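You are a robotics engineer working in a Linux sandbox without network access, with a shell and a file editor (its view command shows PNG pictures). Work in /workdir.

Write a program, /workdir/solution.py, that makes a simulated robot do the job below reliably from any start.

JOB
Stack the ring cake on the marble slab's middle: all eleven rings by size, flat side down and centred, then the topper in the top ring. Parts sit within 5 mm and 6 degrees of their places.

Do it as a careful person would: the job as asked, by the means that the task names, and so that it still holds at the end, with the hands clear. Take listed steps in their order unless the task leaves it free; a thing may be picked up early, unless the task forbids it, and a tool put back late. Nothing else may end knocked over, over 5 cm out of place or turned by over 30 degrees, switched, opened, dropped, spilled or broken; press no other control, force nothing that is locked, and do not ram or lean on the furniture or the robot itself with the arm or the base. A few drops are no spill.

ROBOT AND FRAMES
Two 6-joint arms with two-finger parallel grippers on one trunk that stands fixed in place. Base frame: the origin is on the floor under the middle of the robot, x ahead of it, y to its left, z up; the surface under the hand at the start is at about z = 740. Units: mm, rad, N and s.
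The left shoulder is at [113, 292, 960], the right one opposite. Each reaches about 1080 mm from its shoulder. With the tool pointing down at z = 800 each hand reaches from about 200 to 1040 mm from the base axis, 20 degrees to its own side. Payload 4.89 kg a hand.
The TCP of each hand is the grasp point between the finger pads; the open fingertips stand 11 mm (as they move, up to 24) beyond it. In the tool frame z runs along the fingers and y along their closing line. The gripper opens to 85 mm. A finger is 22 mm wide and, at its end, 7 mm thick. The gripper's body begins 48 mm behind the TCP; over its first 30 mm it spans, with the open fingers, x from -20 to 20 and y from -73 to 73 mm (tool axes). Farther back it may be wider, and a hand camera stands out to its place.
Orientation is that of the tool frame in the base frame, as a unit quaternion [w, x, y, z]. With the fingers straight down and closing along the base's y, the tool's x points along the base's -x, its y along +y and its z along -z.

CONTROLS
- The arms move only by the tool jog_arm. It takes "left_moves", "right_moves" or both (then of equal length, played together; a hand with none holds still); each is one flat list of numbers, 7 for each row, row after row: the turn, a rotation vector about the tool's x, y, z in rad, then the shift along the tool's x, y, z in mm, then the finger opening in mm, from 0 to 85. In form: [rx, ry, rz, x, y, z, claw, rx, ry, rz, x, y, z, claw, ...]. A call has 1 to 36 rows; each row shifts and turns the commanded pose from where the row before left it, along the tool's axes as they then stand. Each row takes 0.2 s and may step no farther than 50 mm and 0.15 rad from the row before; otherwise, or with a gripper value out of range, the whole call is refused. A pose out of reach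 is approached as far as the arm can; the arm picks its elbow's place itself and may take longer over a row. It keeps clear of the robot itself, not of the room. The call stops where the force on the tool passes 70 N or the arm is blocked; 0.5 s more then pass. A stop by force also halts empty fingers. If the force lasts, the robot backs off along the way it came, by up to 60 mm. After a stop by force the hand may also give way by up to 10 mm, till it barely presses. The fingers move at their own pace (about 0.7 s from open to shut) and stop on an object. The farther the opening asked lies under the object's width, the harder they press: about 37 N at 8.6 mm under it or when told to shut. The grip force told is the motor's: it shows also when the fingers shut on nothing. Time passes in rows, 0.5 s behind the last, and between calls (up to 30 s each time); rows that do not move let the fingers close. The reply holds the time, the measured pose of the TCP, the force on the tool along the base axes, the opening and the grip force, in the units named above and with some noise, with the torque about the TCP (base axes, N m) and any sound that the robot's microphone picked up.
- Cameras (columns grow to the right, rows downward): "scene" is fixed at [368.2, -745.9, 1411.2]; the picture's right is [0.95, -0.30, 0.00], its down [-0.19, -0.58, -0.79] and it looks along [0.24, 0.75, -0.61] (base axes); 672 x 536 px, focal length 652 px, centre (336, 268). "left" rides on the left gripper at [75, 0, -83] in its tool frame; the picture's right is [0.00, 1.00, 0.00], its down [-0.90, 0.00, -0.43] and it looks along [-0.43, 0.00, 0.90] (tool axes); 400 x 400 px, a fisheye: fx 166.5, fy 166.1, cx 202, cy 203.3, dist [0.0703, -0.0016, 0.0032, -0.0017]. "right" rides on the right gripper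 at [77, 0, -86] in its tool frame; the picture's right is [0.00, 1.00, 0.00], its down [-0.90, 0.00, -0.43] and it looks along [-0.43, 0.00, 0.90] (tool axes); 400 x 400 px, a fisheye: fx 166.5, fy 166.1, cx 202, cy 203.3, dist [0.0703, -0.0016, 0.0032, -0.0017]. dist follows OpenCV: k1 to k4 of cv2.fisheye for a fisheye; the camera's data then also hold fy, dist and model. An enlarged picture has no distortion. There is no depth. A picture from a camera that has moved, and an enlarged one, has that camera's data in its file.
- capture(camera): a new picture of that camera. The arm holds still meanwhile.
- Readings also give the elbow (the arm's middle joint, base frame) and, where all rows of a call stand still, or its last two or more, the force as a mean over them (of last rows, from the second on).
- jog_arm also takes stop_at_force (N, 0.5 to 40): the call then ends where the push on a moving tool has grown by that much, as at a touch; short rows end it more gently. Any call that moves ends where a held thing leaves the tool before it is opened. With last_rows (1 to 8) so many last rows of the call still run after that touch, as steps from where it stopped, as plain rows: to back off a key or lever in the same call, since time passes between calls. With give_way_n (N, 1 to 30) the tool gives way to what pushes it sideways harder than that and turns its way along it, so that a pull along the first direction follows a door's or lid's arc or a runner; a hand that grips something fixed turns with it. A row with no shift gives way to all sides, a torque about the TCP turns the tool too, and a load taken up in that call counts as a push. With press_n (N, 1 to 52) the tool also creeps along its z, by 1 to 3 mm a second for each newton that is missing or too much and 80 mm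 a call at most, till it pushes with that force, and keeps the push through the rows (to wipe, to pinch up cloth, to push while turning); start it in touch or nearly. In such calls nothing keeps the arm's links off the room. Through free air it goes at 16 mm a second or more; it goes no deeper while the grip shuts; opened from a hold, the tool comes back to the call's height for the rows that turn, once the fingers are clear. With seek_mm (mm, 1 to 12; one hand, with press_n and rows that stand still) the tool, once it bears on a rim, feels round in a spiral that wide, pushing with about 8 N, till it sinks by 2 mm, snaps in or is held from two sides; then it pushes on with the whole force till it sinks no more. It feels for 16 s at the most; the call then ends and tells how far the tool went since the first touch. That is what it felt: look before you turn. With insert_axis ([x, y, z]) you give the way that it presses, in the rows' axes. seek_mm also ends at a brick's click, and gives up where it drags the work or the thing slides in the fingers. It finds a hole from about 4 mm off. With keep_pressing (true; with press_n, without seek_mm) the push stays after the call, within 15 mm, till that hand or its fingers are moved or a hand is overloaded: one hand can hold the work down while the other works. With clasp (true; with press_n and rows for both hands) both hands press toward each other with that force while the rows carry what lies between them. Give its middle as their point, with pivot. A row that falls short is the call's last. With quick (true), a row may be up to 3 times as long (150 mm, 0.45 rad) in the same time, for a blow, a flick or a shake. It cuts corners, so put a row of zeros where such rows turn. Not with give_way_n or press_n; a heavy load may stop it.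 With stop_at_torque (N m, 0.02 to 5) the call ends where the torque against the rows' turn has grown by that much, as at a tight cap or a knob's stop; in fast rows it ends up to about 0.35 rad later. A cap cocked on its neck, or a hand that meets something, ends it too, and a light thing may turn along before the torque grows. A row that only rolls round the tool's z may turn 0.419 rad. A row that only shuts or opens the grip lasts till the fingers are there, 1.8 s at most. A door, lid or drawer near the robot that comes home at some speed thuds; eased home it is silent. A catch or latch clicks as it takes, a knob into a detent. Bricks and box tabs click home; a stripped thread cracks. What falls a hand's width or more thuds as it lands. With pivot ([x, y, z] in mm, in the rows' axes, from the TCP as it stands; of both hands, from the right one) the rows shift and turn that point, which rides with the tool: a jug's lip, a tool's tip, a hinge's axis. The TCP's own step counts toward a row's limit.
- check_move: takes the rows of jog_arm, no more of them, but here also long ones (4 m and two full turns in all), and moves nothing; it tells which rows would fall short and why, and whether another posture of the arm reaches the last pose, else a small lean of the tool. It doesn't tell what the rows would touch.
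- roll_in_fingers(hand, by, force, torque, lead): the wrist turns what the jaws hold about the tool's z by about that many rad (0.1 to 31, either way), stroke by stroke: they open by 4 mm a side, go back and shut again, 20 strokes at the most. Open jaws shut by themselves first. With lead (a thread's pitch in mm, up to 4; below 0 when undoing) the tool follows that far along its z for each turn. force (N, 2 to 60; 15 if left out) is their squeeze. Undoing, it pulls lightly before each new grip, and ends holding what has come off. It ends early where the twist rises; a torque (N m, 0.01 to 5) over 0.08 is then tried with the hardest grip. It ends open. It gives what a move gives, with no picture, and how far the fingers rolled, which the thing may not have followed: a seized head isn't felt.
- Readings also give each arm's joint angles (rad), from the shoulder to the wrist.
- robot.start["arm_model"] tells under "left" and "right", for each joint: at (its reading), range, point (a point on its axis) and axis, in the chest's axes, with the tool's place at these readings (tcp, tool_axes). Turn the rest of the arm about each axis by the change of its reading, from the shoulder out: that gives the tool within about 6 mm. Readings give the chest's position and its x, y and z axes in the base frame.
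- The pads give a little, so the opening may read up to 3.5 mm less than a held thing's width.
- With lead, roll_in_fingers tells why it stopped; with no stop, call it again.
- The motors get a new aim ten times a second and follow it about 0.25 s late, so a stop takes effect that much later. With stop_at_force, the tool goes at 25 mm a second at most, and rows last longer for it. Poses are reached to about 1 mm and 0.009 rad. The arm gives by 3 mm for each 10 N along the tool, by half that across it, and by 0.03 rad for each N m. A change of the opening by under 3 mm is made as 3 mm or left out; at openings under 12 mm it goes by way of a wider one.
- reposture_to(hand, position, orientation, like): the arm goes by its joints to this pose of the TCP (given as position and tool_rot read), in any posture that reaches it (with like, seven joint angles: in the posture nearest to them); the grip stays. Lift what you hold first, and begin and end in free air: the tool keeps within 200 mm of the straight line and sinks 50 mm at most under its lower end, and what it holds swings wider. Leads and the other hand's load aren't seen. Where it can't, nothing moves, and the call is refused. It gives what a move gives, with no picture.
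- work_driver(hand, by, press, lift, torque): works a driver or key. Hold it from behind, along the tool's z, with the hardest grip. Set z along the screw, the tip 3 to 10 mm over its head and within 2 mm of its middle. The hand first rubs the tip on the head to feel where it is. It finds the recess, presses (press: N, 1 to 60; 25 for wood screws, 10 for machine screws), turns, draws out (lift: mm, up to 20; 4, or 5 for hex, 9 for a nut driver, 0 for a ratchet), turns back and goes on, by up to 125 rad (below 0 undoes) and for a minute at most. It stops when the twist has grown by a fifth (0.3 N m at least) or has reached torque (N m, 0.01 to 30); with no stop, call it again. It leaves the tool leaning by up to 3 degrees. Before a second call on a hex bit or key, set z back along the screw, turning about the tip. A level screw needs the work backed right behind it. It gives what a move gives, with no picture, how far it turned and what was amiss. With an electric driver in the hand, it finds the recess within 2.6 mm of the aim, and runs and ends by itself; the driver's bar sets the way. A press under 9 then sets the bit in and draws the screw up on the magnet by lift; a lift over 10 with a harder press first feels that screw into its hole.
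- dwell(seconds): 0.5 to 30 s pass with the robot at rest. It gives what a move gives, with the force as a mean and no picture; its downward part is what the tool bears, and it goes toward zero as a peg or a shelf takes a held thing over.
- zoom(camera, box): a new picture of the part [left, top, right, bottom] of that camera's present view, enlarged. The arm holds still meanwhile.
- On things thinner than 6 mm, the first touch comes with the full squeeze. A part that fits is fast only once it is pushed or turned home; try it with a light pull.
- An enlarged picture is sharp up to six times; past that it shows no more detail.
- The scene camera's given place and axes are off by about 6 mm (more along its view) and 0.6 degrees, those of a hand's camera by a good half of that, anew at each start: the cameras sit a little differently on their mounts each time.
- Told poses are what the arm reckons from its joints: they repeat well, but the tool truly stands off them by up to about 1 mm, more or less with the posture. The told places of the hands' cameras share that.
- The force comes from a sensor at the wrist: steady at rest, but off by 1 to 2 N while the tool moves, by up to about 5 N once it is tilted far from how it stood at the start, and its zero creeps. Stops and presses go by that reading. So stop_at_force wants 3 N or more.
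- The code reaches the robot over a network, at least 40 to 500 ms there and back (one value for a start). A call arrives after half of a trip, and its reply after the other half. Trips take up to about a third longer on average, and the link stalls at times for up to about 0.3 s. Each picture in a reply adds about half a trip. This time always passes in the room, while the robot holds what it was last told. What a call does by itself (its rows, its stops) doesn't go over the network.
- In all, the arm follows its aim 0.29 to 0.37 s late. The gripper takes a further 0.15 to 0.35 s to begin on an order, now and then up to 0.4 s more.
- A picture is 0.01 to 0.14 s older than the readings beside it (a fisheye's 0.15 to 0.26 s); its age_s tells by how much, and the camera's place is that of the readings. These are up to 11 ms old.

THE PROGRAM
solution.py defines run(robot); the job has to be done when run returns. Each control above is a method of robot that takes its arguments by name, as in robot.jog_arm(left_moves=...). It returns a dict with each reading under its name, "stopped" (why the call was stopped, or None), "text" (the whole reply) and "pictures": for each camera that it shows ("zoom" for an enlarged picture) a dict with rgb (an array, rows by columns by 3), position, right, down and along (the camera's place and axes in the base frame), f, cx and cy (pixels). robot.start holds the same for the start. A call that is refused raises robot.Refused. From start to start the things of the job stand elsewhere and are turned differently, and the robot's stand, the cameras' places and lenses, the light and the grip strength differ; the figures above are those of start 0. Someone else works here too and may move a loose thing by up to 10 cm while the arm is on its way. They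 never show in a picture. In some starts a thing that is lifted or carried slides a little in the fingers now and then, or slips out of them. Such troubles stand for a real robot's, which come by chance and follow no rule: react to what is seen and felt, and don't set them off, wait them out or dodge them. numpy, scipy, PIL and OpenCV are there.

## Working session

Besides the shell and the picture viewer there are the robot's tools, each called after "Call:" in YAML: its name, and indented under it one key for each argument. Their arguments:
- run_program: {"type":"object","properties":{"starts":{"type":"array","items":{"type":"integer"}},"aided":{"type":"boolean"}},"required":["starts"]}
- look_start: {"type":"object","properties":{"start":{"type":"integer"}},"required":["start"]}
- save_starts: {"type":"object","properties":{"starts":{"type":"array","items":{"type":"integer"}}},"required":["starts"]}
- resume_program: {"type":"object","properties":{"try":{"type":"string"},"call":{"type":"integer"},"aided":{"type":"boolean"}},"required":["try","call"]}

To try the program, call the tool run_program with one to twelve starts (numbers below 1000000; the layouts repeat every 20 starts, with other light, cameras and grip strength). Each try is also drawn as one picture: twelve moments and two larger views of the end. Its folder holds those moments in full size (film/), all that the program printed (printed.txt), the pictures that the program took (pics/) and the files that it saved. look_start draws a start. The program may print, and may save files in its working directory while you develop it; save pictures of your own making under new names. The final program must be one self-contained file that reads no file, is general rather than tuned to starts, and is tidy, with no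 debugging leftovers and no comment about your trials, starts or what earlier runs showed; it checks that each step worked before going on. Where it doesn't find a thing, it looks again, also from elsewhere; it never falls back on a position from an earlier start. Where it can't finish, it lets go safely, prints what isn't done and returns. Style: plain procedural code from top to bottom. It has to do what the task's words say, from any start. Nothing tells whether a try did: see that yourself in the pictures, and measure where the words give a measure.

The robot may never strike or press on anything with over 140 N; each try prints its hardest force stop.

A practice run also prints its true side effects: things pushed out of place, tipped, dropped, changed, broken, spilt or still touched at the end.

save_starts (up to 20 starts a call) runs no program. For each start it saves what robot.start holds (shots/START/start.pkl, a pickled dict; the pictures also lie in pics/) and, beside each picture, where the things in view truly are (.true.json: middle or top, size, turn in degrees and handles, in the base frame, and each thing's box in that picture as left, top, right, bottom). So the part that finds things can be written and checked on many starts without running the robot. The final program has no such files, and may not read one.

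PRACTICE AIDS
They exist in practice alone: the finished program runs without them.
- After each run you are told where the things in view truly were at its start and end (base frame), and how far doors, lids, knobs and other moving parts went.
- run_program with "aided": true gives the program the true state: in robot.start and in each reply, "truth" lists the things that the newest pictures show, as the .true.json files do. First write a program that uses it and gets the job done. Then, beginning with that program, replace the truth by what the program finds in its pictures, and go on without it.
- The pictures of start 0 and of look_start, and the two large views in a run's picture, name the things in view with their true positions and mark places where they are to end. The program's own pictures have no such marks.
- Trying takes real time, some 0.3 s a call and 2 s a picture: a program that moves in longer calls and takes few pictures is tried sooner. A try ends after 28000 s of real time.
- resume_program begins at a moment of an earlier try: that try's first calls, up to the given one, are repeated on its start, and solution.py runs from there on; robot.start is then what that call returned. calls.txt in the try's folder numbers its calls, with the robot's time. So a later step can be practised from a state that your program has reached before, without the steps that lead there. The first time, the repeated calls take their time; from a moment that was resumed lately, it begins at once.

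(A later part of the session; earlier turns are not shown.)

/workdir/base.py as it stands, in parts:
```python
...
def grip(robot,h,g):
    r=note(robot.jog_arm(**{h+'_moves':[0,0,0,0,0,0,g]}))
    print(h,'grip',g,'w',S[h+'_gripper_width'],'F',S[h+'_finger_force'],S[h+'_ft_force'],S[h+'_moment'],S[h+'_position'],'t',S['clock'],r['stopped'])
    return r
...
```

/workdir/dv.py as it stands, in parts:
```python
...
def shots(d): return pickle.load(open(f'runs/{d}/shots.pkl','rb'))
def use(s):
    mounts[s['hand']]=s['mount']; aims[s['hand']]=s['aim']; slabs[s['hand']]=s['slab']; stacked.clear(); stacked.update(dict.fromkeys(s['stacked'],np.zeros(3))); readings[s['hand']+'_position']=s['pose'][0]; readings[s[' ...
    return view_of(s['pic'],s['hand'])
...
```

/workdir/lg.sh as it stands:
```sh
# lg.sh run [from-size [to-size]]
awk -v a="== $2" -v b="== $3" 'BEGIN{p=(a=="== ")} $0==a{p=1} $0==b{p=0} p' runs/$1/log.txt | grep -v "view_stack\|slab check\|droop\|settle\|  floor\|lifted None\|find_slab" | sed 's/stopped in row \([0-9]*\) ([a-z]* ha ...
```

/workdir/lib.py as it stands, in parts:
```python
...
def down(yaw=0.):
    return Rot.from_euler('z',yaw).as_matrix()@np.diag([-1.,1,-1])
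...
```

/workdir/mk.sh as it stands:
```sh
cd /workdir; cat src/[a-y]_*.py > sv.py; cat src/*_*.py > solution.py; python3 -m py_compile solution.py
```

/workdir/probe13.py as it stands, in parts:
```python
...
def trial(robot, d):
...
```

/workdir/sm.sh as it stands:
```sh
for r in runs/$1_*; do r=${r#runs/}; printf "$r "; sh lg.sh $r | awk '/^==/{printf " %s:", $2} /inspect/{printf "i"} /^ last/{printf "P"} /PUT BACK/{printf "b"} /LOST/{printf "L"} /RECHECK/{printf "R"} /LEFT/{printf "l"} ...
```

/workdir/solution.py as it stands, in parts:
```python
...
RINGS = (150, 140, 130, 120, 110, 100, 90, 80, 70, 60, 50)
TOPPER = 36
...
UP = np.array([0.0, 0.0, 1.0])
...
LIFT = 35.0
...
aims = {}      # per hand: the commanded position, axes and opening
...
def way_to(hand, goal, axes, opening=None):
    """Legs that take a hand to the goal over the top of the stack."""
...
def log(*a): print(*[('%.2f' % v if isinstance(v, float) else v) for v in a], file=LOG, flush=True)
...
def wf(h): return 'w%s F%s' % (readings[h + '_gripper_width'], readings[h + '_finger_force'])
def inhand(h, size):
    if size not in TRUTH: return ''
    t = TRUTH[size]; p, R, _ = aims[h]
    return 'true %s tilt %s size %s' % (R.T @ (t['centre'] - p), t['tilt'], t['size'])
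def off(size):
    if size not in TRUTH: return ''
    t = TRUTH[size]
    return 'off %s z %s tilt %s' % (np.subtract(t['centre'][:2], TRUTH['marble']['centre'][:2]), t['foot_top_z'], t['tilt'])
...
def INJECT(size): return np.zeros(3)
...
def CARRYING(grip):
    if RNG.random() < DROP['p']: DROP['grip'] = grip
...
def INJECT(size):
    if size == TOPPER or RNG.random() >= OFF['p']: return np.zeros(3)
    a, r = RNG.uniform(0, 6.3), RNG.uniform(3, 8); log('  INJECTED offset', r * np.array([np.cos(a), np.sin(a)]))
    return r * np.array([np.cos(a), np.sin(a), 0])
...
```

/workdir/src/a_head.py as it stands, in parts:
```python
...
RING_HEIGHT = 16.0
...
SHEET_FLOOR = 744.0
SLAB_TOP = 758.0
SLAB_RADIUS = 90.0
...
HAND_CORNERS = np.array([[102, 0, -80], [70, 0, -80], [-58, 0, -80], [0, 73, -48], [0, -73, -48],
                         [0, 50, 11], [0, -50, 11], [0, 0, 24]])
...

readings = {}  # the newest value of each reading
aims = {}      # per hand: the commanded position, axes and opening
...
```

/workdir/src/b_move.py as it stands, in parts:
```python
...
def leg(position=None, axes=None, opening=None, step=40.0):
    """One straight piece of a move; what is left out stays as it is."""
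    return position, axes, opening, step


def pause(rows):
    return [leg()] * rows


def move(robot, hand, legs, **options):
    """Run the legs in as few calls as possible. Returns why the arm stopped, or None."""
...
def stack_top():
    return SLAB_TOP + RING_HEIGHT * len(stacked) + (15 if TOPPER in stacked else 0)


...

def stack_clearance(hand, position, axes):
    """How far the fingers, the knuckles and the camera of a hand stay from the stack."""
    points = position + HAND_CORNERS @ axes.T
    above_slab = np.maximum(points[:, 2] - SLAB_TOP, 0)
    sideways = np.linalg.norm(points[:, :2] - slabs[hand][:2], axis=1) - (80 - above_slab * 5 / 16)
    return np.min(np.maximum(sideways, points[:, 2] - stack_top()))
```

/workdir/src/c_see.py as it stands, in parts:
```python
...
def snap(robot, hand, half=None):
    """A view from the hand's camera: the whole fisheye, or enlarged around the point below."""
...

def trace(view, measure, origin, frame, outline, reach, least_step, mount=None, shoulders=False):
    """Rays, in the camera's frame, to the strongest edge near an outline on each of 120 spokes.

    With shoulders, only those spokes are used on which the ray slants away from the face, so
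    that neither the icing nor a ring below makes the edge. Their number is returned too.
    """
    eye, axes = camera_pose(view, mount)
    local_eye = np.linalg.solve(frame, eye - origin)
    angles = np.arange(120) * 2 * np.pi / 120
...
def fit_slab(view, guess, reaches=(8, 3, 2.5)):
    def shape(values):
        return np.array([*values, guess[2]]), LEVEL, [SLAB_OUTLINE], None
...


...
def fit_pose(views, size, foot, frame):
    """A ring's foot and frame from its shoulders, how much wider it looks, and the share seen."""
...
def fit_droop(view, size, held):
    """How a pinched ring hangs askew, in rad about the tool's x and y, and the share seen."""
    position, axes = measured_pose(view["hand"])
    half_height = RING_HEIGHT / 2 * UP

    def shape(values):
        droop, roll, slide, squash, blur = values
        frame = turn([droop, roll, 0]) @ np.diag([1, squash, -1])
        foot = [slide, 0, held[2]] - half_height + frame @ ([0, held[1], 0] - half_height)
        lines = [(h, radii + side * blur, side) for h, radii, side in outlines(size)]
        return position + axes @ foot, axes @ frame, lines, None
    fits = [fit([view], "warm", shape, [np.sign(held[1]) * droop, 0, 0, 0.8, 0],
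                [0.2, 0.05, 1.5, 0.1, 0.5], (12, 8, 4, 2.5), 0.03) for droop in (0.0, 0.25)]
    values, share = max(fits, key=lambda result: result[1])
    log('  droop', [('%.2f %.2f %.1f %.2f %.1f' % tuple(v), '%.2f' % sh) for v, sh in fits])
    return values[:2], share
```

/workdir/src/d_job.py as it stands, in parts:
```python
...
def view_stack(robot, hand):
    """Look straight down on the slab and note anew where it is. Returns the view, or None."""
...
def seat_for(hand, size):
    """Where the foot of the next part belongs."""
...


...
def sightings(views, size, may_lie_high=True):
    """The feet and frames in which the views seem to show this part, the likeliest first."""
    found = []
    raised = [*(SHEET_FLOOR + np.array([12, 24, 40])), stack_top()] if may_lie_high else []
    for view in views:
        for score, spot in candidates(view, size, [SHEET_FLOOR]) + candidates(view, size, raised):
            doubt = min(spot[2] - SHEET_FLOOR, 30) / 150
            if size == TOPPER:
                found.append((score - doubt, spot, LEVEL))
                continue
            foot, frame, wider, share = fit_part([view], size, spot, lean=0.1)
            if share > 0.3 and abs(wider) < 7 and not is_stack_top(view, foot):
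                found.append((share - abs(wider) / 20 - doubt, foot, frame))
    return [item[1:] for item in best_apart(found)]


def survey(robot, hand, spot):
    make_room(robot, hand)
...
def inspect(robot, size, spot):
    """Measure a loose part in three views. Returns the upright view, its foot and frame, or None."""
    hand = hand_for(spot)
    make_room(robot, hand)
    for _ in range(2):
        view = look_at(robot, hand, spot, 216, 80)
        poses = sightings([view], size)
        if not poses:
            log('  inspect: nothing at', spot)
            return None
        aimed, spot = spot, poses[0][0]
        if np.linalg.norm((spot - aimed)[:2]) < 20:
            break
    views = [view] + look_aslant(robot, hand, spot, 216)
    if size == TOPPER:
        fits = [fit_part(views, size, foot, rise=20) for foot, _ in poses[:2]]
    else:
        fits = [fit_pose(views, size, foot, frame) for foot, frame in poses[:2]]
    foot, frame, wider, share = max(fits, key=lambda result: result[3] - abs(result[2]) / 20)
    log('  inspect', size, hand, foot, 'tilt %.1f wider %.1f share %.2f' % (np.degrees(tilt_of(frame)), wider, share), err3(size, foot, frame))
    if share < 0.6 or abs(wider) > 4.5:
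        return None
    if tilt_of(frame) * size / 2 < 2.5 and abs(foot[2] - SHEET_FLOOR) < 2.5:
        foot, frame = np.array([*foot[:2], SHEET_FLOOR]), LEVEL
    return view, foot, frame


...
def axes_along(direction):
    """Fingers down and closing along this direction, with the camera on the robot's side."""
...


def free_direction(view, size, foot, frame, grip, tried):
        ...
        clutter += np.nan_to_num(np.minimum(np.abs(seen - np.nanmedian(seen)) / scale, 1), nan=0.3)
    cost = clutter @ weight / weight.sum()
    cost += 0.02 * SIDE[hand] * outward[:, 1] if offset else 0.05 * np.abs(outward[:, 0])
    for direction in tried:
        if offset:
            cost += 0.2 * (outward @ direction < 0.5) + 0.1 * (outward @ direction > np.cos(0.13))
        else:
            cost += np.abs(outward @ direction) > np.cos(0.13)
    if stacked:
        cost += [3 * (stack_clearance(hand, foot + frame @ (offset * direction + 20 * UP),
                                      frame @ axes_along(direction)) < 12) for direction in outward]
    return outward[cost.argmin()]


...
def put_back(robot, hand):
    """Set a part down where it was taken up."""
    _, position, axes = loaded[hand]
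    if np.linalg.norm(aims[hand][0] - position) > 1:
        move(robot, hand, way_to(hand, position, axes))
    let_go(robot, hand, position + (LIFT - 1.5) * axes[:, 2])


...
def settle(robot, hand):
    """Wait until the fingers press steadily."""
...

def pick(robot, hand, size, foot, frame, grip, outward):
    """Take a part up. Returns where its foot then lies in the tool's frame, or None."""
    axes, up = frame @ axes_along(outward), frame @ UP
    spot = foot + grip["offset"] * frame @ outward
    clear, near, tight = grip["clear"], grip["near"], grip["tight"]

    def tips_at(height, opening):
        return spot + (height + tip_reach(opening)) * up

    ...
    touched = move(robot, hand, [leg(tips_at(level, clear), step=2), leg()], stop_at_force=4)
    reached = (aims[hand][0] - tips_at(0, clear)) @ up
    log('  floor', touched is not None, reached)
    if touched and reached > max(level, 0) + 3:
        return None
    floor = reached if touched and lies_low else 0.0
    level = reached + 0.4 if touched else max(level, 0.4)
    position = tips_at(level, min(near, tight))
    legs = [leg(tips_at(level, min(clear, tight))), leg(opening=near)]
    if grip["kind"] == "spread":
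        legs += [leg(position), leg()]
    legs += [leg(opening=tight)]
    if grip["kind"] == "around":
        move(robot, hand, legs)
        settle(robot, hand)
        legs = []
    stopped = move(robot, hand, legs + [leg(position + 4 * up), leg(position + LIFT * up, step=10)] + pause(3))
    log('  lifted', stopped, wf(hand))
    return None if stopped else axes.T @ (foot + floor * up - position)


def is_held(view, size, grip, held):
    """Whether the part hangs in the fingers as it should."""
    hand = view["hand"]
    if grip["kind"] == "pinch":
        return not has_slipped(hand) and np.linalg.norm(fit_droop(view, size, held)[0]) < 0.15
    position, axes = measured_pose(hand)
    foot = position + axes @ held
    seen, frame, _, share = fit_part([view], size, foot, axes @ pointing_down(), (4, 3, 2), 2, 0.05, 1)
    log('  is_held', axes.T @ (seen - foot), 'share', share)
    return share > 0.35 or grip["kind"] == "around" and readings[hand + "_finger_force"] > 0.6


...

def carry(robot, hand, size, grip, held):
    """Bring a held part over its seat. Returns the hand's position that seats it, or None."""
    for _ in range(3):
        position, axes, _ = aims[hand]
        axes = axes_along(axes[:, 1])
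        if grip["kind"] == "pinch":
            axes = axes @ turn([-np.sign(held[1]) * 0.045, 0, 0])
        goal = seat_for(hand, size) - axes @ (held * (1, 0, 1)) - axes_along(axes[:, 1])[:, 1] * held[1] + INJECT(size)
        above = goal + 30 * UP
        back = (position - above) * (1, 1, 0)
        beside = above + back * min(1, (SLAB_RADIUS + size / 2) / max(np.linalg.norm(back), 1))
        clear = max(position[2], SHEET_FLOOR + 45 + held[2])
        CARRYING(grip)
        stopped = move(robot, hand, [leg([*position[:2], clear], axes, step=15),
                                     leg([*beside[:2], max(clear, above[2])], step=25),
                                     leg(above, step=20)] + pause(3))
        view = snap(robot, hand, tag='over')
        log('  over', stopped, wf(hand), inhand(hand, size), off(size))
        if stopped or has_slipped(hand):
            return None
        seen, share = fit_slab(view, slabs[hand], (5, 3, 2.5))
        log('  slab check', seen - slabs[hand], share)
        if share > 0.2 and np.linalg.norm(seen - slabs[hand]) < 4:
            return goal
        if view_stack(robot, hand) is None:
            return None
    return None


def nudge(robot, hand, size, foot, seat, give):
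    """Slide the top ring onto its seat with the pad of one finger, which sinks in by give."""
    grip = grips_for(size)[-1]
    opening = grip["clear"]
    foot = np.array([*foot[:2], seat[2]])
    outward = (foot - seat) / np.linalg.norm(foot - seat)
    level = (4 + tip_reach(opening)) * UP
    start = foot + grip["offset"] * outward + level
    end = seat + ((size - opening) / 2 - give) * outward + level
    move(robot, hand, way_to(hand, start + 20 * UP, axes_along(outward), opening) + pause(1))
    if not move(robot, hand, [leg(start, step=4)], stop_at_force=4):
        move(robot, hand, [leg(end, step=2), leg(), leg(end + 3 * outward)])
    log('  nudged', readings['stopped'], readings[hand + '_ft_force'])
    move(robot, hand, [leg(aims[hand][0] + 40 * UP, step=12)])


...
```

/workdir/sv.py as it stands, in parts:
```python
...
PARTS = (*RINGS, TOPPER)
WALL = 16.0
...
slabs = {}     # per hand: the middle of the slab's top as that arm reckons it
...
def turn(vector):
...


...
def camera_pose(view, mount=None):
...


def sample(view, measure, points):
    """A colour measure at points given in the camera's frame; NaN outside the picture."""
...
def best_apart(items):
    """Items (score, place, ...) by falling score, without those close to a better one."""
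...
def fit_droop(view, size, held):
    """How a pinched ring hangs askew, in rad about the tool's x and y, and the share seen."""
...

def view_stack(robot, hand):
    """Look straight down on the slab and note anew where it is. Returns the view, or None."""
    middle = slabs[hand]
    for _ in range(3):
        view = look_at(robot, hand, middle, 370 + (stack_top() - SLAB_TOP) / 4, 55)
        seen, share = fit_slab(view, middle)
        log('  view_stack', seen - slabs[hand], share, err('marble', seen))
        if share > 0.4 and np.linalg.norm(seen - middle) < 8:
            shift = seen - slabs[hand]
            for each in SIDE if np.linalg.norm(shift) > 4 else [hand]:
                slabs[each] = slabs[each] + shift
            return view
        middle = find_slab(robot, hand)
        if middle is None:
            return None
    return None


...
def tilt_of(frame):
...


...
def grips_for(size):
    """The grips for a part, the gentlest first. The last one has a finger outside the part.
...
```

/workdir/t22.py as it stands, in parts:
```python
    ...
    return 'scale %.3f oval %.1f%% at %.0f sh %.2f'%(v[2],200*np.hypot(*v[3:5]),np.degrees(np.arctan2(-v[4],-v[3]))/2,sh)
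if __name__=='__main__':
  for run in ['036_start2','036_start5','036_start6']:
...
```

View /workdir/pics/a.png

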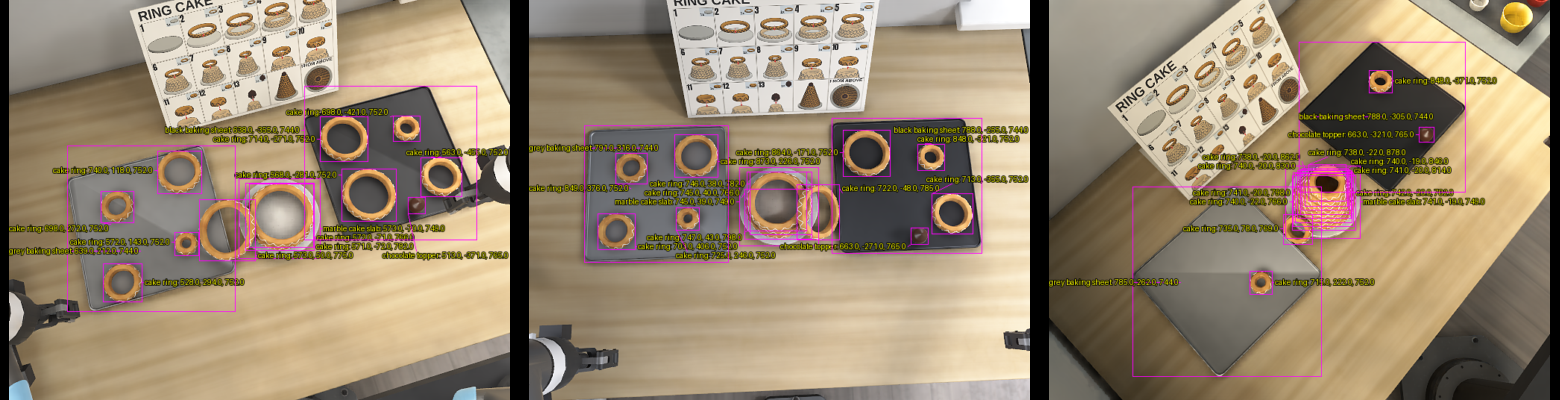

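```bash
cd /workdir; cat > t29.py <<'E'
from dv import *
import sys,time
def ring_likeness(view, size, poses, measure='amber', cap=0.12):
    eye, axes = camera_pose(view)
    angles = np.arange(32) * np.pi / 16
    frames = turn(poses[:, 3:] @ np.eye(2, 3))
    spokes = np.stack([np.cos(angles), np.sin(angles), 0 * angles], 1) @ frames.transpose(0, 2, 1)
    points = (poses[:, None, :3] + (size - WALL) / 2 * spokes - eye) @ axes
    across = np.cross(np.roll(spokes, 8, 1) @ axes, points)
    across /= np.linalg.norm(across, axis=2, keepdims=True)
    a, b, c, d = (sample(view, measure, points + k * across) for k in (-11, -5, 5, 11))
    return np.nan_to_num(np.clip([b - a, c - d], -cap/2, cap)).mean((0, 2)) / cap
def leaning(views, size, measure='amber', cap=.12):
    rng = np.random.default_rng(0); n = 30000
    bearing, distance, tilt = rng.uniform([0, 50, 0.1], [2 * np.pi, 90 + size / 2, 1.2], (n, 3)).T
    axis = slabs[views[0]['hand']]
    poses = np.stack([axis[0] + distance * np.cos(bearing), axis[1] + distance * np.sin(bearing),
                      rng.uniform(740, 760, n) + size / 2 * np.sin(tilt) + 8 * np.cos(tilt), -tilt * np.sin(bearing), tilt * np.cos(bearing)], 1)
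    for spread in (1, .7, .5, .3, 0):
        scores = sum(ring_likeness(v, size, poses, measure, cap) for v in views) / len(views)
        order = np.argsort(-scores)[:200]
        best, top = poses[order], scores[order]
        poses = np.repeat(best, 20, 0); poses = poses + spread * rng.normal(0, [3, 3, 3, .1, .1], poses.shape)
    return best_apart([(s, p) for s, p in zip(top, best)])
if __name__ == '__main__':
  for run, size in (('041_start14', 130), ('041_start15', 120), ('041_start17', 70)):
    S = shots(run)
    idx = [i for i, s in enumerate(S) if size in s['truth'] and s['truth'][size]['tilt'] > 15 and PARTS[len(s['stacked'])] == size and ('survey' in s['tag'] or 'view_stack' in s['tag'])]
    for i in idx[:9]:
        v = use(S[i]); t = S[i]['truth'][size]; out = []
        for m, cap in (('amber', .12), ('warm', .08)):
            t0 = time.time(); r = leaning([v], size, m, cap)
            out.append(' | '.join('%.2f %s t%.0f' % (s, (p[:3] - t['centre']).round(0), np.degrees(np.hypot(*p[3:]))) for s, p in r[:2]))
        print(run[4:], i, S[i]['tag'][8:14], S[i]['hand'][0], t['tilt'], '  ##  '.join(out))
  print(t, time.time() - t0)
E
python3 t29.py
```

```text
start14 42 view_s l 25 0.89 [ 2. -1. -3.] t26  ##  0.81 [ 1.  1. -0.] t31
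start14 44 survey l 25 1.00 [-2. -4. -4.] t12  ##  0.92 [ 2. -1. -1.] t22
start14 48 survey r 25 0.91 [-1. -8.  9.] t23  ##  0.81 [ -1.  11. -10.] t29
start14 49 survey l 25 0.99 [-2. -1. -6.] t40  ##  0.94 [ -1.  -7. -10.] t24
start14 60 view_s l 22 0.66 [ 1. -4.  8.] t30  ##  0.61 [ 0. -1. -2.] t28
start14 64 survey l 22 1.00 [-2.  3.  3.] t28  ##  1.00 [-0.  2. -5.] t30
start14 66 survey r 22 0.92 [ -1. -12.  14.] t24  ##  0.82 [ -3.  15. -13.] t26 | 0.78 [-3. -1.  2.] t26
start14 67 survey l 22 0.98 [-2. -1. -4.] t26  ##  0.94 [ 0. -0. -4.] t22
start14 71 survey r 22 0.74 [   3. -169.   32.] t79 | 0.71 [-0. 10. -5.] t22  ##  0.75 [   6. -169.   30.] t81
start15 104 view_s r 41 0.86 [-1.  2.  0.] t41  ##  0.77 [-0.  1. -2.] t44
start15 109 survey r 41 0.95 [ 1. -1.  3.] t47  ##  0.76 [-2.  3. -7.] t48
start15 117 survey l 41 0.81 [-3. -4.  5.] t48  ##  0.79 [-3. -9.  1.] t45
start15 118 survey r 41 0.66 [  2.   4. -14.] t6  ##  0.62 [  2.   9. -28.] t5
start15 122 survey l 41 0.75 [ 3. 13. 13.] t37 | 0.74 [ 4. -2.  3.] t37  ##  0.67 [ 5. 18. 12.] t36 | 0.67 [ 35. 144.  30.] t77
start15 123 survey r 41 0.97 [ 4.  1. -9.] t35  ##  0.82 [ 3.  0. -8.] t48
start15 128 survey l 41 0.71 [-6.  3. 15.] t48 | 0.69 [  5. -13.  -0.] t51  ##  0.83 [  4. -10.  -2.] t51 | 0.81 [-6.  3. 14.] t52
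start15 130 survey r 41 0.98 [3. 1. 6.] t44  ##  0.87 [ -7.   1. -10.] t46
start15 135 survey l 41 0.77 [6. 0. 1.] t53 | 0.74 [15. 13. 18.] t53  ##  0.75 [-2. -2.  4.] t50 | 0.72 [-17.  11.  13.] t51
start17 156 view_s l 42 0.98 [-2.  0. -0.] t46  ##  0.77 [12. 10.  6.] t74 | 0.75 [-15.   4.  26.] t75
start17 158 survey l 42 1.00 [-2.  0. -7.] t46  ##  0.91 [-1. -1. -0.] t52
start17 163 survey r 42 0.86 [ 4. 29. 13.] t45 | 0.86 [ 2. 13. 27.] t45  ##  0.67 [-22. -33.  22.] t51 | 0.66 [  8. -35.  26.] t50
start17 164 survey l 42 1.00 [-3. -7. -8.] t17  ##  0.93 [ -2.  -8. -15.] t16
start17 171 survey r 42 0.95 [-15.  14.  10.] t35 | 0.94 [-13.  -1.  21.] t36  ##  0.66 [-18.  29.  12.] t35
start17 172 survey l 42 1.00 [ 0.  2. -3.] t45  ##  0.86 [ 3. -2. -8.] t39
start17 179 survey r 42 0.98 [ 48. -57.  14.] t48  ##  0.70 [-15. -26.  30.] t55 | 0.66 [-30. -22.  20.] t64
start17 180 survey l 42 1.00 [-0.  2.  4.] t50  ##  0.79 [-1. -2. -3.] t48
start17 181 survey r 42 0.91 [-100.  -32.   10.] t48 | 0.91 [-74.  -8.   9.] t53  ##  0.74 [ 18. -14.  23.] t62 | 0.73 [10. -1.  3.] t62
{'name': 'cake ring', 'centre': [735.0, 78.0, 769.0], 'size': [70.0, 70.0, 16.0], 'yaw': 12.0, 'tilt': 42, 'foot_top_z': [736.0, 801.0]} 0.2684175968170166
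```

```bash
cd /workdir; python3 - <<'E'
def sub(f,a,b,n=1):
    s=open(f).read(); assert s.count(a)>=1,(f,a); open(f,'w').write(s.replace(a,b) if n==0 else s.replace(a,b,n))
sub('src/b_move.py','''def stack_clearance(hand, position, axes):
    """How far the fingers, the knuckles and the camera of a hand stay from the stack."""
    points = position + HAND_CORNERS @ axes.T
    above_slab = np.maximum(points[:, 2] - SLAB_TOP, 0)
    sideways = np.linalg.norm(points[:, :2] - slabs[hand][:2], axis=1) - (80 - above_slab * 5 / 16)
    return np.min(np.maximum(sideways, points[:, 2] - stack_top()))''','''def off_stack(hand, points):
    """About how far points lie outside the stack."""
    radius = 80 - np.maximum(points[..., 2] - SLAB_TOP, 0) * 5 / 16
    sideways = np.linalg.norm(points[..., :2] - slabs[hand][:2], axis=-1) - radius
    return np.maximum(sideways, points[..., 2] - stack_top())


def stack_clearance(hand, position, axes):
    """How far the fingers, the knuckles and the camera of a hand stay from the stack."""
    return off_stack(hand, position + HAND_CORNERS @ axes.T).min()''')
sub('src/c_see.py','''def trace(view''','''def best_tilted(views, size, poses):
    """Improve rough poses of a ring (middle, tilt) by trial. Returns the best (score, foot, frame).

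    The score tells how clearly a band of cake runs along the ring's wall in the views.
    """
    angles = np.arange(32) * np.pi / 16
    circle = np.stack([np.cos(angles), np.sin(angles), 0 * angles], 1)
    for spread in (1.0, 0.7, 0.5, 0.3, 0.0):
        frames = turn(poses[:, 3:] @ np.eye(2, 3))
        spokes = circle @ frames.transpose(0, 2, 1)
        wall = poses[:, None, :3] + (size - WALL) / 2 * spokes
        scores = np.minimum(off_stack(views[0]["hand"], wall).min(1) + 5, 0) / 20
        for view in views:
            eye, axes = camera_pose(view)
            points = (wall - eye) @ axes
            across = np.cross(np.roll(spokes, 8, 1) @ axes, points)
            across /= np.linalg.norm(across, axis=2, keepdims=True)
            a, b, c, d = (sample(view, "amber", points + k * across) for k in (-11, -5, 5, 11))
            steps = np.nan_to_num(np.clip(np.array([b - a, c - d]) / 0.12, -0.5, 1))
            scores += steps.mean((0, 2)) / len(views)
        best = np.argsort(-scores)[:200]
        found = [(scores[k], poses[k, :3] - RING_HEIGHT / 2 * frames[k, :, 2], frames[k]) for k in best]
        poses = np.repeat(poses[best], 20, 0)
        poses += spread * random.normal(0, [3, 3, 3, 0.1, 0.1], poses.shape)
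    return best_apart(found)[:2]


def poses_against_stack(hand, size):
    """Rough poses of a ring that stands on the table or the slab and leans on the stack."""
    bearing, distance, floor, tilt = random.uniform(
        [0, 50, SHEET_FLOOR - 4, 0.1], [2 * np.pi, SLAB_RADIUS + size / 2, SLAB_TOP + 2, 1.2], (30000, 4)).T
    x, y, _ = slabs[hand]
    return np.stack([x + distance * np.cos(bearing), y + distance * np.sin(bearing),
                     floor + size / 2 * np.sin(tilt) + RING_HEIGHT / 2 * np.cos(tilt),
                     -tilt * np.sin(bearing), tilt * np.cos(bearing)], 1)


def poses_around(spot):
    return random.uniform([-20, -20, -10, -0.9, -0.9], [20, 20, 35, 0.9, 0.9], (20000, 5)) + [*spot, 0, 0]


def trace(view''')
sub('src/a_head.py','readings = {}','random = np.random.default_rng(0)\nreadings = {}')
E
sh mk.sh; cat > t30.py <<'E'
from dv import *
import time
for run, size in (('041_start14', 130), ('041_start15', 120), ('041_start17', 70)):
    S = shots(run)
    idx = [i for i, s in enumerate(S[:-2]) if size in s['truth'] and s['truth'][size]['tilt'] > 15 and PARTS[len(s['stacked'])] == size and 'inspect' in s['tag'] and 'aslant' in S[i+1]['tag']]
    for i in idx[:9]:
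        vs = [use(S[k]) for k in (i, i+1, i+2)]; t = S[i]['truth'][size]; out = []
        eye, ax = camera_pose(vs[0]); t0 = time.time()
        r0 = best_tilted(vs[:1], size, poses_against_stack(S[i]['hand'], size))
        r = best_tilted(vs, size, poses_around(r0[0][1]))
        for s, f, fr in r0[:1] + r:
            F, FR, w, sh = fit_pose(vs, size, f, fr)
            out.append('%.2f %s t%.0f > %s t%.0f w%.1f sh%.2f' % (s, (f + 8*fr[:,2] - t['centre']).round(0), np.degrees(tilt_of(fr)), (F + 8*FR[:,2] - t['centre']).round(0), np.degrees(tilt_of(FR)), w, sh))
        print(run[4:], i, t['tilt'], ' # '.join(out), '%.1fs' % (time.time() - t0))
E
python3 t30.py
```

```text
start14 45 25 0.99 [-1. -0. -7.] t21 > [ 0.  0. -2.] t26 w1.0 sh0.99 # 0.97 [-2. -0. -2.] t26 > [ 0.  0. -2.] t26 w1.1 sh0.99 0.9s
start14 50 25 0.99 [-1. -1. -8.] t21 > [ 0.  0. -1.] t26 w0.8 sh1.00 # 0.98 [-2. -0. -3.] t25 > [ 0.  0. -1.] t25 w0.7 sh0.99 0.8s
start14 54 25 0.99 [-0.  1. -8.] t20 > [ 0.  0. -2.] t26 w1.0 sh0.99 # 0.98 [-1.  1. -1.] t23 > [ 0.  0. -2.] t26 w1.0 sh0.99 0.8s
start14 61 22 1.00 [-1.  2. -5.] t22 > [-0.  1. -1.] t22 w0.9 sh0.97 # 0.98 [-1.  1. -2.] t23 > [-0.  1. -1.] t22 w1.0 sh0.97 0.9s
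start15 106 41 0.99 [ 1.  1. -4.] t40 > [-1.  1. -1.] t41 w0.9 sh0.93 # 0.98 [-1.  0.  1.] t41 > [-1.  1. -1.] t41 w0.9 sh0.93 0.9s
start15 110 41 0.98 [-2.  1.  4.] t44 > [-1.  1. -1.] t41 w0.9 sh0.93 # 0.98 [-1.  0.  1.] t39 > [-1.  1. -1.] t41 w0.8 sh0.93 0.9s
start15 114 41 0.99 [-2.  1.  4.] t42 > [-1.  1. -1.] t41 w0.6 sh0.94 # 0.98 [-1.  1.  1.] t40 > [-1.  1. -1.] t41 w0.6 sh0.93 0.9s
start15 119 41 1.00 [ 0.  1. -5.] t39 > [-1.  1. -1.] t41 w0.8 sh0.92 # 0.97 [1. 1. 0.] t40 > [-1.  1. -1.] t41 w0.8 sh0.93 0.9s
start15 124 41 0.99 [-2.  1.  5.] t41 > [-1.  1. -1.] t41 w0.9 sh0.93 # 0.98 [-1.  0.  1.] t40 > [-1.  1. -1.] t41 w0.8 sh0.93 0.9s
start15 132 41 0.99 [ 1.  1. -2.] t39 > [-1.  1. -1.] t41 w1.0 sh0.93 # 0.96 [ 1.  1. -0.] t40 > [-1.  1. -1.] t41 w1.0 sh0.93 0.9s
start17 160 42 0.70 [ -5.   8. -12.] t31 > [-0. -0.  2.] t37 w-3.0 sh0.47 # 0.67 [-2. -1.  1.] t47 > [-1. -1. -1.] t42 w0.7 sh0.52 1.0s
start17 165 42 0.97 [ 0. -0. -7.] t45 > [-1. -1. -0.] t41 w0.5 sh0.89 # 0.98 [-1.  2. -1.] t42 > [-1. -1. -0.] t41 w0.4 sh0.89 0.8s
start17 168 42 0.98 [-1. -1. -1.] t46 > [-1. -1. -0.] t42 w0.5 sh0.92 # 0.98 [-0.  1. -1.] t44 > [-1. -1. -0.] t42 w0.5 sh0.92 0.8s
start17 173 42 0.98 [-1. -0.  1.] t45 > [-1. -1. -0.] t42 w0.8 sh0.93 # 0.98 [-1.  1. -0.] t44 > [-1. -1. -0.] t42 w0.8 sh0.93 0.8s
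start17 176 42 0.99 [-0. -1. -2.] t46 > [-1. -1. -0.] t42 w0.5 sh0.90 # 0.98 [-1.  1. -0.] t43 > [-1. -1. -0.] t42 w0.5 sh0.91 0.8s
```

```bash
cd /workdir; cat > t31.py <<'E'
from dv import *
import sys,glob,os
sv.log=lambda *a:None
rows=[]
for run in sys.argv[1:]:
  for i,s in enumerate(shots(run)):
    if not(12.9<s['w']<15.5 and s['F']>2.5) or s['pic'].get('dist') is None: continue
    v=use(s); p,R=s['pose']
    c=[(np.linalg.norm(R.T@(np.array(t['centre'])-p)*(1,0,.3)),d) for d,t in s['truth'].items() if d in (150,140,130) and abs(abs((R.T@(np.array(t['centre'])-p))[1])-(d/2-9))<9]
    if not c or min(c)[0]>20: continue
    d=min(c)[1]; t=s['truth'][d]; q=R.T@(np.array(t['centre'])-p)
    held=np.array([0,np.sign(q[1])*grips_for(d)[-1]['offset'],24.5])
    a,sh=fit_droop(v,d,held); true=np.degrees(np.arctan2(q[2]-17.5,abs(q[1])))
    rows.append((true,np.degrees(a[0])*np.sign(q[1])*-1,np.degrees(a[1]),sh,s['tag']=='over'))
rows=np.array(sorted(rows)); print(len(rows))
for o in (0,1):
    r=rows[rows[:,4]==o]; print('over' if o else 'held')
    print(' '.join('%.0f:%.0f/%.0f'%tuple(x[:3]) for x in r if x[0]>4 or np.hypot(*x[1:3])>5)); print('n',len(r))
E
python3 t31.py $(ls runs | grep '^04[012]')
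```

```text
159
held
-1:4/3 -1:-6/-3 -0:5/3 -0:5/2 -0:-4/-4 -0:4/2 -0:-4/-3 0:4/3 1:5/2 1:-5/0 3:-6/-2 3:-6/-0 4:-7/2 4:-7/1 5:-4/-1 5:-1/2 9:-6/-1 12:-11/1 14:-13/1 15:-12/2 15:-14/1 15:-16/2 16:-13/0 16:-17/1 16:-17/2 17:-11/4 23:-28/0 24:-28/-1 25:-29/-2 25:-23/4 25:-23/2
n 127
over
0:-4/-4 1:-7/-7 1:6/3 2:-5/7 3:6/4 4:-7/-2 6:-7/0 7:-7/2 16:-14/-1 18:-16/2 24:-21/-1 26:-32/-4 26:-27/-0 27:-23/2
n 32
```

```bash
cd /workdir; python3 - <<'E'
def sub(f,a,b,n=1):
    s=open(f).read(); assert s.count(a)>=1,(f,a); open(f,'w').write(s.replace(a,b) if n==0 else s.replace(a,b,n))
f='src/c_see.py'
sub(f,'"""How a pinched ring hangs askew, in rad about the tool\'s x and y, and the share seen."""','"""The angle by which the far side of a pinched ring hangs down."""')
sub(f,'''    values, share = max(fits, key=lambda result: result[1])
    log('  droop', [('%.2f %.2f %.1f %.2f %.1f' % tuple(v), '%.2f' % sh) for v, sh in fits])
    return values[:2], share''','''    values, _ = max(fits, key=lambda result: result[1])
    log('  droop', [('%.2f %.2f %.1f %.2f %.1f' % tuple(v), '%.2f' % sh) for v, sh in fits])
    return values[0] * np.sign(held[1])''')
f='src/d_job.py'
sub(f,'''                found.append((share - abs(wider) / 20 - doubt, foot, frame))
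''','''                found.append((share - abs(wider) / 20 - doubt, foot, frame))
        if may_lie_high and size != TOPPER:
            leaning = best_tilted([view], size, poses_against_stack(view["hand"], size))
            found += [(score - 0.35, foot, frame) for score, foot, frame in leaning if score > 0.75]
''')
sub(f,'''        fits = [fit_pose(views, size, foot, frame) for foot, frame in poses[:2]]
''','''        tilted = best_tilted(views, size, poses_around(spot))[0][1:]
        fits = [fit_pose(views, size, foot, frame) for foot, frame in poses[:2] + [tilted]]
''')
sub(f,'    if share < 0.6 or abs(wider) > 4.5:\n        return None\n    if tilt_of','    if share < (0.6 if tilt_of(frame) < 0.1 else 0.7) or abs(wider) > 4.5:\n        return None\n    if tilt_of')
sub(f,'''    if stacked:
        cost += [3 * (stack_clearance(hand, foot + frame @ (offset * direction + 20 * UP),
                                      frame @ axes_along(direction)) < 12) for direction in outward]
    return''','''    for k, direction in enumerate(outward):
        position, axes = foot + frame @ (offset * direction + 20 * UP), frame @ axes_along(direction)
        cost[k] += 3 * (len(stacked) > 0 and stack_clearance(hand, position, axes) < 12)
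        cost[k] += max(0, SHEET_FLOOR + 50 - (position + HAND_CORNERS[:5] @ axes.T)[:, 2].min()) / 30
    return''')
sub(f,'''def pick(robot''','''def squeeze(robot, hand, size, grip):
    """Tighten a pinch in small steps until it is firm, yet short of denting the cake."""
    for opening in grip["tight"] - 0.6 * np.arange(5):
        move(robot, hand, [leg(opening=grip["near"]), leg(opening=opening)] + pause(3))
        replies = [robot.dwell(seconds=0.5) for _ in range(4)]
        width, force = (np.mean([reply[hand + key] for reply in replies])
                        for key in ("_gripper_width", "_finger_force"))
        log('  squeeze', opening, width, force)
        if force > 5.9 - (RINGS[0] - size) / 20 or width < 13.85:
            return


def pick(robot''')
sub(f,'''    legs = [leg(tips_at(level, min(clear, tight))), leg(opening=near)]
    if grip["kind"] == "spread":
        legs += [leg(position), leg()]
    legs += [leg(opening=tight)]
    if grip["kind"] == "around":
        move(robot, hand, legs)
        settle(robot, hand)
        legs = []
    stopped = move(robot, hand, legs + [leg(position + 4 * up), leg(position + LIFT * up, step=10)] + pause(3))''',
'''    move(robot, hand, [leg(tips_at(level, min(clear, tight))), leg(opening=near)])
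    if grip["kind"] == "pinch":
        squeeze(robot, hand, size, grip)
    elif grip["kind"] == "spread":
        move(robot, hand, [leg(position), leg(), leg(opening=tight)])
    else:
        move(robot, hand, [leg(opening=tight)])
        settle(robot, hand)
    stopped = move(robot, hand, [leg(position + 4 * up), leg(position + LIFT * up, step=10)] + pause(3))''')
sub(f,'np.linalg.norm(fit_droop(view, size, held)[0]) < 0.15','fit_droop(view, size, held) < 0.17')
s=open(f).read(); i=s.index('def carry('); j=s.index('def nudge(')
s=s[:i]+'''def carry(robot, hand, size, grip, held):
    """Bring a held part over its seat. Returns the hand's position that seats it, or None."""
    pinched = grip["kind"] == "pinch"
    level = axes_along(aims[hand][1][:, 1])
    # A pinched ring is held with its far side a little raised, and high enough to sag safely.
    axes = level @ turn([-np.sign(held[1]) * 0.045 * pinched, 0, 0])
    margin = 0.45 * size if pinched else 30
    for _ in range(3):
        position = aims[hand][0]
        goal = seat_for(hand, size) - axes @ (held * (1, 0, 1)) - level[:, 1] * held[1] + INJECT(size)
        above = goal + margin * UP
        back = (position - above) * (1, 1, 0)
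        beside = above + back * min(1, (SLAB_RADIUS + size / 2) / max(np.linalg.norm(back), 1))
        clear = max(position[2], SHEET_FLOOR + 20 + margin + held[2])
        CARRYING(grip)
        stopped = move(robot, hand, [leg([*position[:2], clear], step=15),
                                     leg([*beside[:2], max(clear, above[2])], step=25),
                                     leg(axes=axes), leg(above, step=20)] + pause(3))
        view = snap(robot, hand, tag='over')
        log('  over', stopped, wf(hand), inhand(hand, size), off(size))
        if stopped or pinched and not is_held(view, size, grip, held):
            return None
        seen, share = fit_slab(view, slabs[hand], (5, 3, 2.5))
        log('  slab check', seen - slabs[hand], share)
        if share > 0.2 and np.linalg.norm(seen - slabs[hand]) < 4:
            return goal
        if view_stack(robot, hand) is None:
            return None
    return None


'''+s[j:]
open(f,'w').write(s)
E
sh mk.sh; echo "DROP['p']=0.35" >> solution.py; sed -n '/^def way_to/,/^def park/p' src/b_move.py
```

```text
def way_to(hand, goal, axes, opening=None):
    """Legs that take a hand to the goal over the top of the stack."""
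    start = aims[hand][0]
    height = max(stack_top() + 70, min(start[2], goal[2]))
    return [leg([*start[:2], max(start[2], height)]),
            leg([*goal[:2], max(goal[2], height)], axes, opening),
            leg(goal)]


def park(robot, hand):
```

```bash
cd /workdir; python3 - <<'E'
def sub(f,a,b,n=1):
    s=open(f).read(); assert s.count(a)>=1,(f,a); open(f,'w').write(s.replace(a,b) if n==0 else s.replace(a,b,n))
sub('src/d_job.py','''    if np.linalg.norm(aims[hand][0] - position) > 1:
        move(robot, hand, way_to(hand, position, axes))
''','''    height = max(aims[hand][0][2], position[2])
    move(robot, hand, [leg([*position[:2], height], axes, step=25), leg(position, step=10)])
''')
E
sh mk.sh; echo "DROP['p']=0.35" >> solution.py
```

```text
(no output)
```

Call:
run_program:
  starts: [14,15,16,17]
  aided: true

```text
start 14: the program ran to its end; ended at 1035 s after 520 calls; force stops 0; side effects: none; picture: runs/043_start14/film.png
truly, at the start (base frame, mm): marble cake slab middle [575.0, -65.0, 749.0], turned -83.0 degrees; cake ring middle [698.0, 272.0, 752.0], turned 89.0 degrees; cake ring middle [698.0, -421.0, 752.0], turned 130.0 degrees; cake ring middle [572.0, 143.0, 752.0], turned 169.0 degrees; cake ring middle [568.0, -281.0, 752.0], turned -150.0 degrees; cake ring middle [714.0, -271.0, 752.0], turned -110.0 degrees; cake ring middle [740.0, 118.0, 752.0], turned 97.0 degrees; cake ring middle [563.0, -455.0, 752.0], turned -30.0 degrees; cake ring middle [528.0, 294.0, 752.0], turned -93.0 degrees; cake ring middle [698.0, 272.0, 752.0], turned 49.0 degrees; cake ring middle [698.0, -421.0, 752.0], turned 90.0 degrees; cake ring middle [572.0, 143.0, 752.0], turned 129.0 degrees; chocolate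 topper middle [513.0, -371.0, 765.0], turned 90.0 degrees; black baking sheet middle [638.0, -355.0, 744.0], turned -90.0 degrees; grey baking sheet middle [639.0, 212.0, 744.0], turned -91.0 degrees; ring cake leaflet middle [935.0, -91.0, 873.0], turned -90.0 degrees
truly, at the end (base frame, mm): marble cake slab middle [575.0, -65.0, 749.0], turned -83.0 degrees; cake ring middle [575.0, -65.0, 766.0], turned 90.0 degrees; cake ring middle [574.0, -67.0, 782.0], turned 129.0 degrees; cake ring middle [776.0, -160.0, 760.0], turned 39.0 degrees; cake ring middle [577.0, -75.0, 798.0], turned -122.0 degrees; cake ring middle [686.0, -141.0, 758.0], turned -139.0 degrees; cake ring middle [740.0, 118.0, 752.0], turned 97.0 degrees; cake ring middle [563.0, -456.0, 752.0], turned -30.0 degrees; cake ring middle [528.0, 294.0, 752.0], turned -93.0 degrees; cake ring middle [698.0, 272.0, 752.0], turned 49.0 degrees; cake ring middle [698.0, -422.0, 752.0], turned 90.0 degrees; cake ring middle [572.0, 143.0, 752.0], turned 129.0 degrees; chocolate topper middle [513.0, -371.0, 765.0], turned 90.0 degrees; black baking sheet middle [639.0, -356.0, 744.0], turned -91.0 degrees; grey baking sheet middle [639.0, 212.0, 744.0], turned -91.0 degrees
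Not finished: a part could not be found or seated. Not stacked: 120 mm ring, 110 mm ring, 100 mm ring, 90 mm ring, 80 mm ring, 70 mm ring, 60 mm ring, 50 mm ring, topper.

start 15: the program ran to its end; ended at 1752 s after 811 calls; force stops 0; side effects: none; picture: runs/043_start15/film.png
truly, at the start (base frame, mm): marble cake slab middle [745.0, 39.0, 749.0], turned -95.0 degrees; cake ring middle [849.0, 376.0, 752.0], turned 90.0 degrees; cake ring middle [848.0, -321.0, 752.0], turned 130.0 degrees; cake ring middle [725.0, 246.0, 752.0], turned 170.0 degrees; cake ring middle [718.0, -181.0, 752.0], turned -150.0 degrees; cake ring middle [864.0, -171.0, 752.0], turned -110.0 degrees; cake ring middle [873.0, 226.0, 752.0], turned -70.0 degrees; cake ring middle [713.0, -355.0, 752.0], turned -30.0 degrees; cake ring middle [703.0, 406.0, 752.0], turned 10.0 degrees; cake ring middle [849.0, 376.0, 752.0], turned 50.0 degrees; cake ring middle [848.0, -321.0, 752.0], turned 90.0 degrees; cake ring middle [725.0, 246.0, 752.0], turned 130.0 degrees; chocolate topper middle [663.0, -271.0, 765.0], turned 90.0 degrees; grey baking sheet middle [791.0, 316.0, 744.0], turned -90.0 degrees; black baking sheet middle [788.0, -255.0, 744.0], turned -90.0 degrees
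truly, at the end (base frame, mm): marble cake slab middle [745.0, 39.0, 749.0], turned -95.0 degrees; cake ring middle [746.0, 39.0, 766.0], turned 90.0 degrees; cake ring middle [744.0, 31.0, 782.0], turned 131.0 degrees; cake ring middle [747.0, 48.0, 797.0], turned -154.0 degrees; cake ring middle [745.0, 36.0, 813.0], turned 29.0 degrees; cake ring middle [746.0, 38.0, 829.0], turned -111.0 degrees; cake ring middle [747.0, 39.0, 845.0], turned -69.0 degrees; cake ring middle [747.0, 40.0, 861.0], turned -29.0 degrees; cake ring middle [746.0, 41.0, 877.0], turned 10.0 degrees; cake ring middle [747.0, 39.0, 893.0], turned -57.0 degrees; cake ring middle [746.0, 39.0, 909.0], turned 91.0 degrees; cake ring middle [747.0, 43.0, 925.0], turned 131.0 degrees; chocolate topper middle [749.0, 40.0, 947.0], turned -140.0 degrees; grey baking sheet middle [791.0, 317.0, 744.0], turned -90.0 degrees
The cake is stacked.

start 16: the program ran to its end; ended at 1682 s after 939 calls; force stops 0; side effects: none; picture: runs/043_start16/film.png
truly, at the start (base frame, mm): marble cake slab middle [577.0, 41.0, 749.0], turned -91.0 degrees; cake ring middle [696.0, 384.0, 752.0], turned 88.0 degrees; cake ring middle [692.0, -332.0, 752.0], turned 128.0 degrees; cake ring middle [568.0, 258.0, 752.0], turned 168.0 degrees; cake ring middle [568.0, -187.0, 752.0], turned -152.0 degrees; cake ring middle [714.0, -183.0, 752.0], turned -112.0 degrees; cake ring middle [715.0, 233.0, 752.0], turned -72.0 degrees; cake ring middle [556.0, -360.0, 752.0], turned -32.0 degrees; cake ring middle [551.0, 418.0, 752.0], turned 8.0 degrees; cake ring middle [696.0, 384.0, 752.0], turned 48.0 degrees; cake ring middle [692.0, -332.0, 752.0], turned 88.0 degrees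; cake ring middle [568.0, 258.0, 752.0], turned 128.0 degrees; chocolate topper middle [509.0, -274.0, 765.0], turned 88.0 degrees; grey baking sheet middle [636.0, 326.0, 744.0], turned -92.0 degrees; black baking sheet middle [635.0, -263.0, 744.0], turned -92.0 degrees; ring cake leaflet middle [918.0, 8.0, 873.0], turned -88.0 degrees
truly, at the end (base frame, mm): marble cake slab middle [576.0, 41.0, 749.0], turned -91.0 degrees; cake ring middle [576.0, 42.0, 766.0], turned 89.0 degrees; cake ring middle [573.0, 41.0, 782.0], turned 130.0 degrees; cake ring middle [576.0, 43.0, 798.0], turned 170.0 degrees; cake ring middle [577.0, 42.0, 814.0], turned -153.0 degrees; cake ring middle [576.0, 44.0, 830.0], turned -145.0 degrees; cake ring middle [578.0, 41.0, 846.0], turned -9.0 degrees; cake ring middle [576.0, 42.0, 862.0], turned -33.0 degrees; cake ring middle [577.0, 41.0, 878.0], turned 8.0 degrees; cake ring middle [577.0, 40.0, 894.0], turned 47.0 degrees; cake ring middle [576.0, 40.0, 910.0], turned 87.0 degrees; cake ring middle [576.0, 39.0, 926.0], turned 134.0 degrees; chocolate topper middle [576.0, 39.0, 943.0], turned 88.0 degrees; grey baking sheet middle [636.0, 326.0, 744.0], turned -92.0 degrees; black baking sheet middle [635.0, -264.0, 744.0], turned -92.0 degrees; yellow prep bowl middle [546.0, -713.0, 764.0], turned 90.0 degrees
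The cake is stacked.

start 17: the program ran to its end; ended at 1214 s after 547 calls; force stops 0; side effects: none; picture: runs/043_start17/film.png
truly, at the start (base frame, mm): marble cake slab middle [741.0, -19.0, 749.0], turned -89.0 degrees; cake ring middle [846.0, 318.0, 752.0], turned 87.0 degrees; cake ring middle [848.0, -371.0, 752.0], turned 130.0 degrees; cake ring middle [715.0, 195.0, 752.0], turned 167.0 degrees; cake ring middle [718.0, -231.0, 752.0], turned -150.0 degrees; cake ring middle [864.0, -221.0, 752.0], turned -110.0 degrees; cake ring middle [862.0, 167.0, 752.0], turned -73.0 degrees; cake ring middle [713.0, -405.0, 752.0], turned -30.0 degrees; cake ring middle [702.0, 356.0, 752.0], turned 7.0 degrees; cake ring middle [846.0, 318.0, 752.0], turned 47.0 degrees; cake ring middle [848.0, -371.0, 752.0], turned 90.0 degrees; cake ring middle [715.0, 195.0, 752.0], turned 127.0 degrees; chocolate topper middle [663.0, -321.0, 765.0], turned 90.0 degrees; black baking sheet middle [788.0, -305.0, 744.0], turned -90.0 degrees; grey baking sheet middle [785.0, 262.0, 744.0], turned -93.0 degrees
truly, at the end (base frame, mm): marble cake slab middle [741.0, -19.0, 749.0], turned -89.0 degrees; cake ring middle [739.0, -21.0, 766.0], turned 87.0 degrees; cake ring middle [740.0, -20.0, 782.0], turned 129.0 degrees; cake ring middle [741.0, -19.0, 798.0], turned 170.0 degrees; cake ring middle [741.0, -20.0, 814.0], turned -151.0 degrees; cake ring middle [741.0, -19.0, 830.0], turned -110.0 degrees; cake ring middle [740.0, -18.0, 846.0], turned -74.0 degrees; cake ring middle [740.0, -21.0, 862.0], turned -26.0 degrees; cake ring middle [740.0, -18.0, 878.0], turned 7.0 degrees; cake ring middle [739.0, -18.0, 894.0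], turned 45.0 degrees; cake ring middle [755.0, -109.0, 768.0], turned 102.0 degrees; cake ring middle [715.0, 209.0, 752.0], turned 124.0 degrees; chocolate topper middle [663.0, -321.0, 765.0], turned 90.0 degrees; black baking sheet middle [788.0, -305.0, 744.0], turned -90.0 degrees; grey baking sheet middle [785.0, 262.0, 744.0], turned -93.0 degrees
Not finished: a part could not be found or seated. Not stacked: 60 mm ring, 50 mm ring, topper.
```

```bash
cd /workdir; sh sm.sh 043
```

```text
043_start14  150:. 140:. 130:. 120:. 110:iP*ofiRfsnfsPbfsP*ofsP*ofsPbfsPbfsPbfsPbfsPbfiPofsP*ofsPofsP*ofsPofsPofsPbfsPbfsPbfsPbfsPb GAVEUP
043_start15 ! 150:iPofsnfs 140:. 130:iP*oLfiPfiP*oLfiP*oLfsiP*oLfsiPofsnfsnfs 120:iP*ofsiP*ofsiRfsiPofsnfsnfs 110:!iP*ofs!iRfs!iP*ofsi. 100:iP*ofiRfs. 90:. 80:. 70:iP*ofiiRfsiP*ofiRfsnfsiPb. 60:. 50:. 36:iP*ofsiiRfs.
043_start16  150:iP*oLf. 140:iP*oLfiRfs. 130:iP*oLfiRfsiP*oLfiiPofsnfsnfsnfs 120:. 110:iPofiRfsiPofiRfsiPbiPbiPbiPbiPbiPbiP*oLfsiRfsnfsiPofiRfs. 100:iP*ofiRfsiP*ofiRfsiPofsnfs 90:. 80:. 70:iP*ofiRfs. 60:. 50:iPl. 36:.
043_start17  150:iP*oLfiiP*oLfsnfs 140:. 130:iP*oLfiRfs. 120:iP*ofiRfs. 110:. 100:!. 90:. 80:. 70:iP. 60:iP*ofiRfsiP*ofiiiiiiiiiiii GAVEUP
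```

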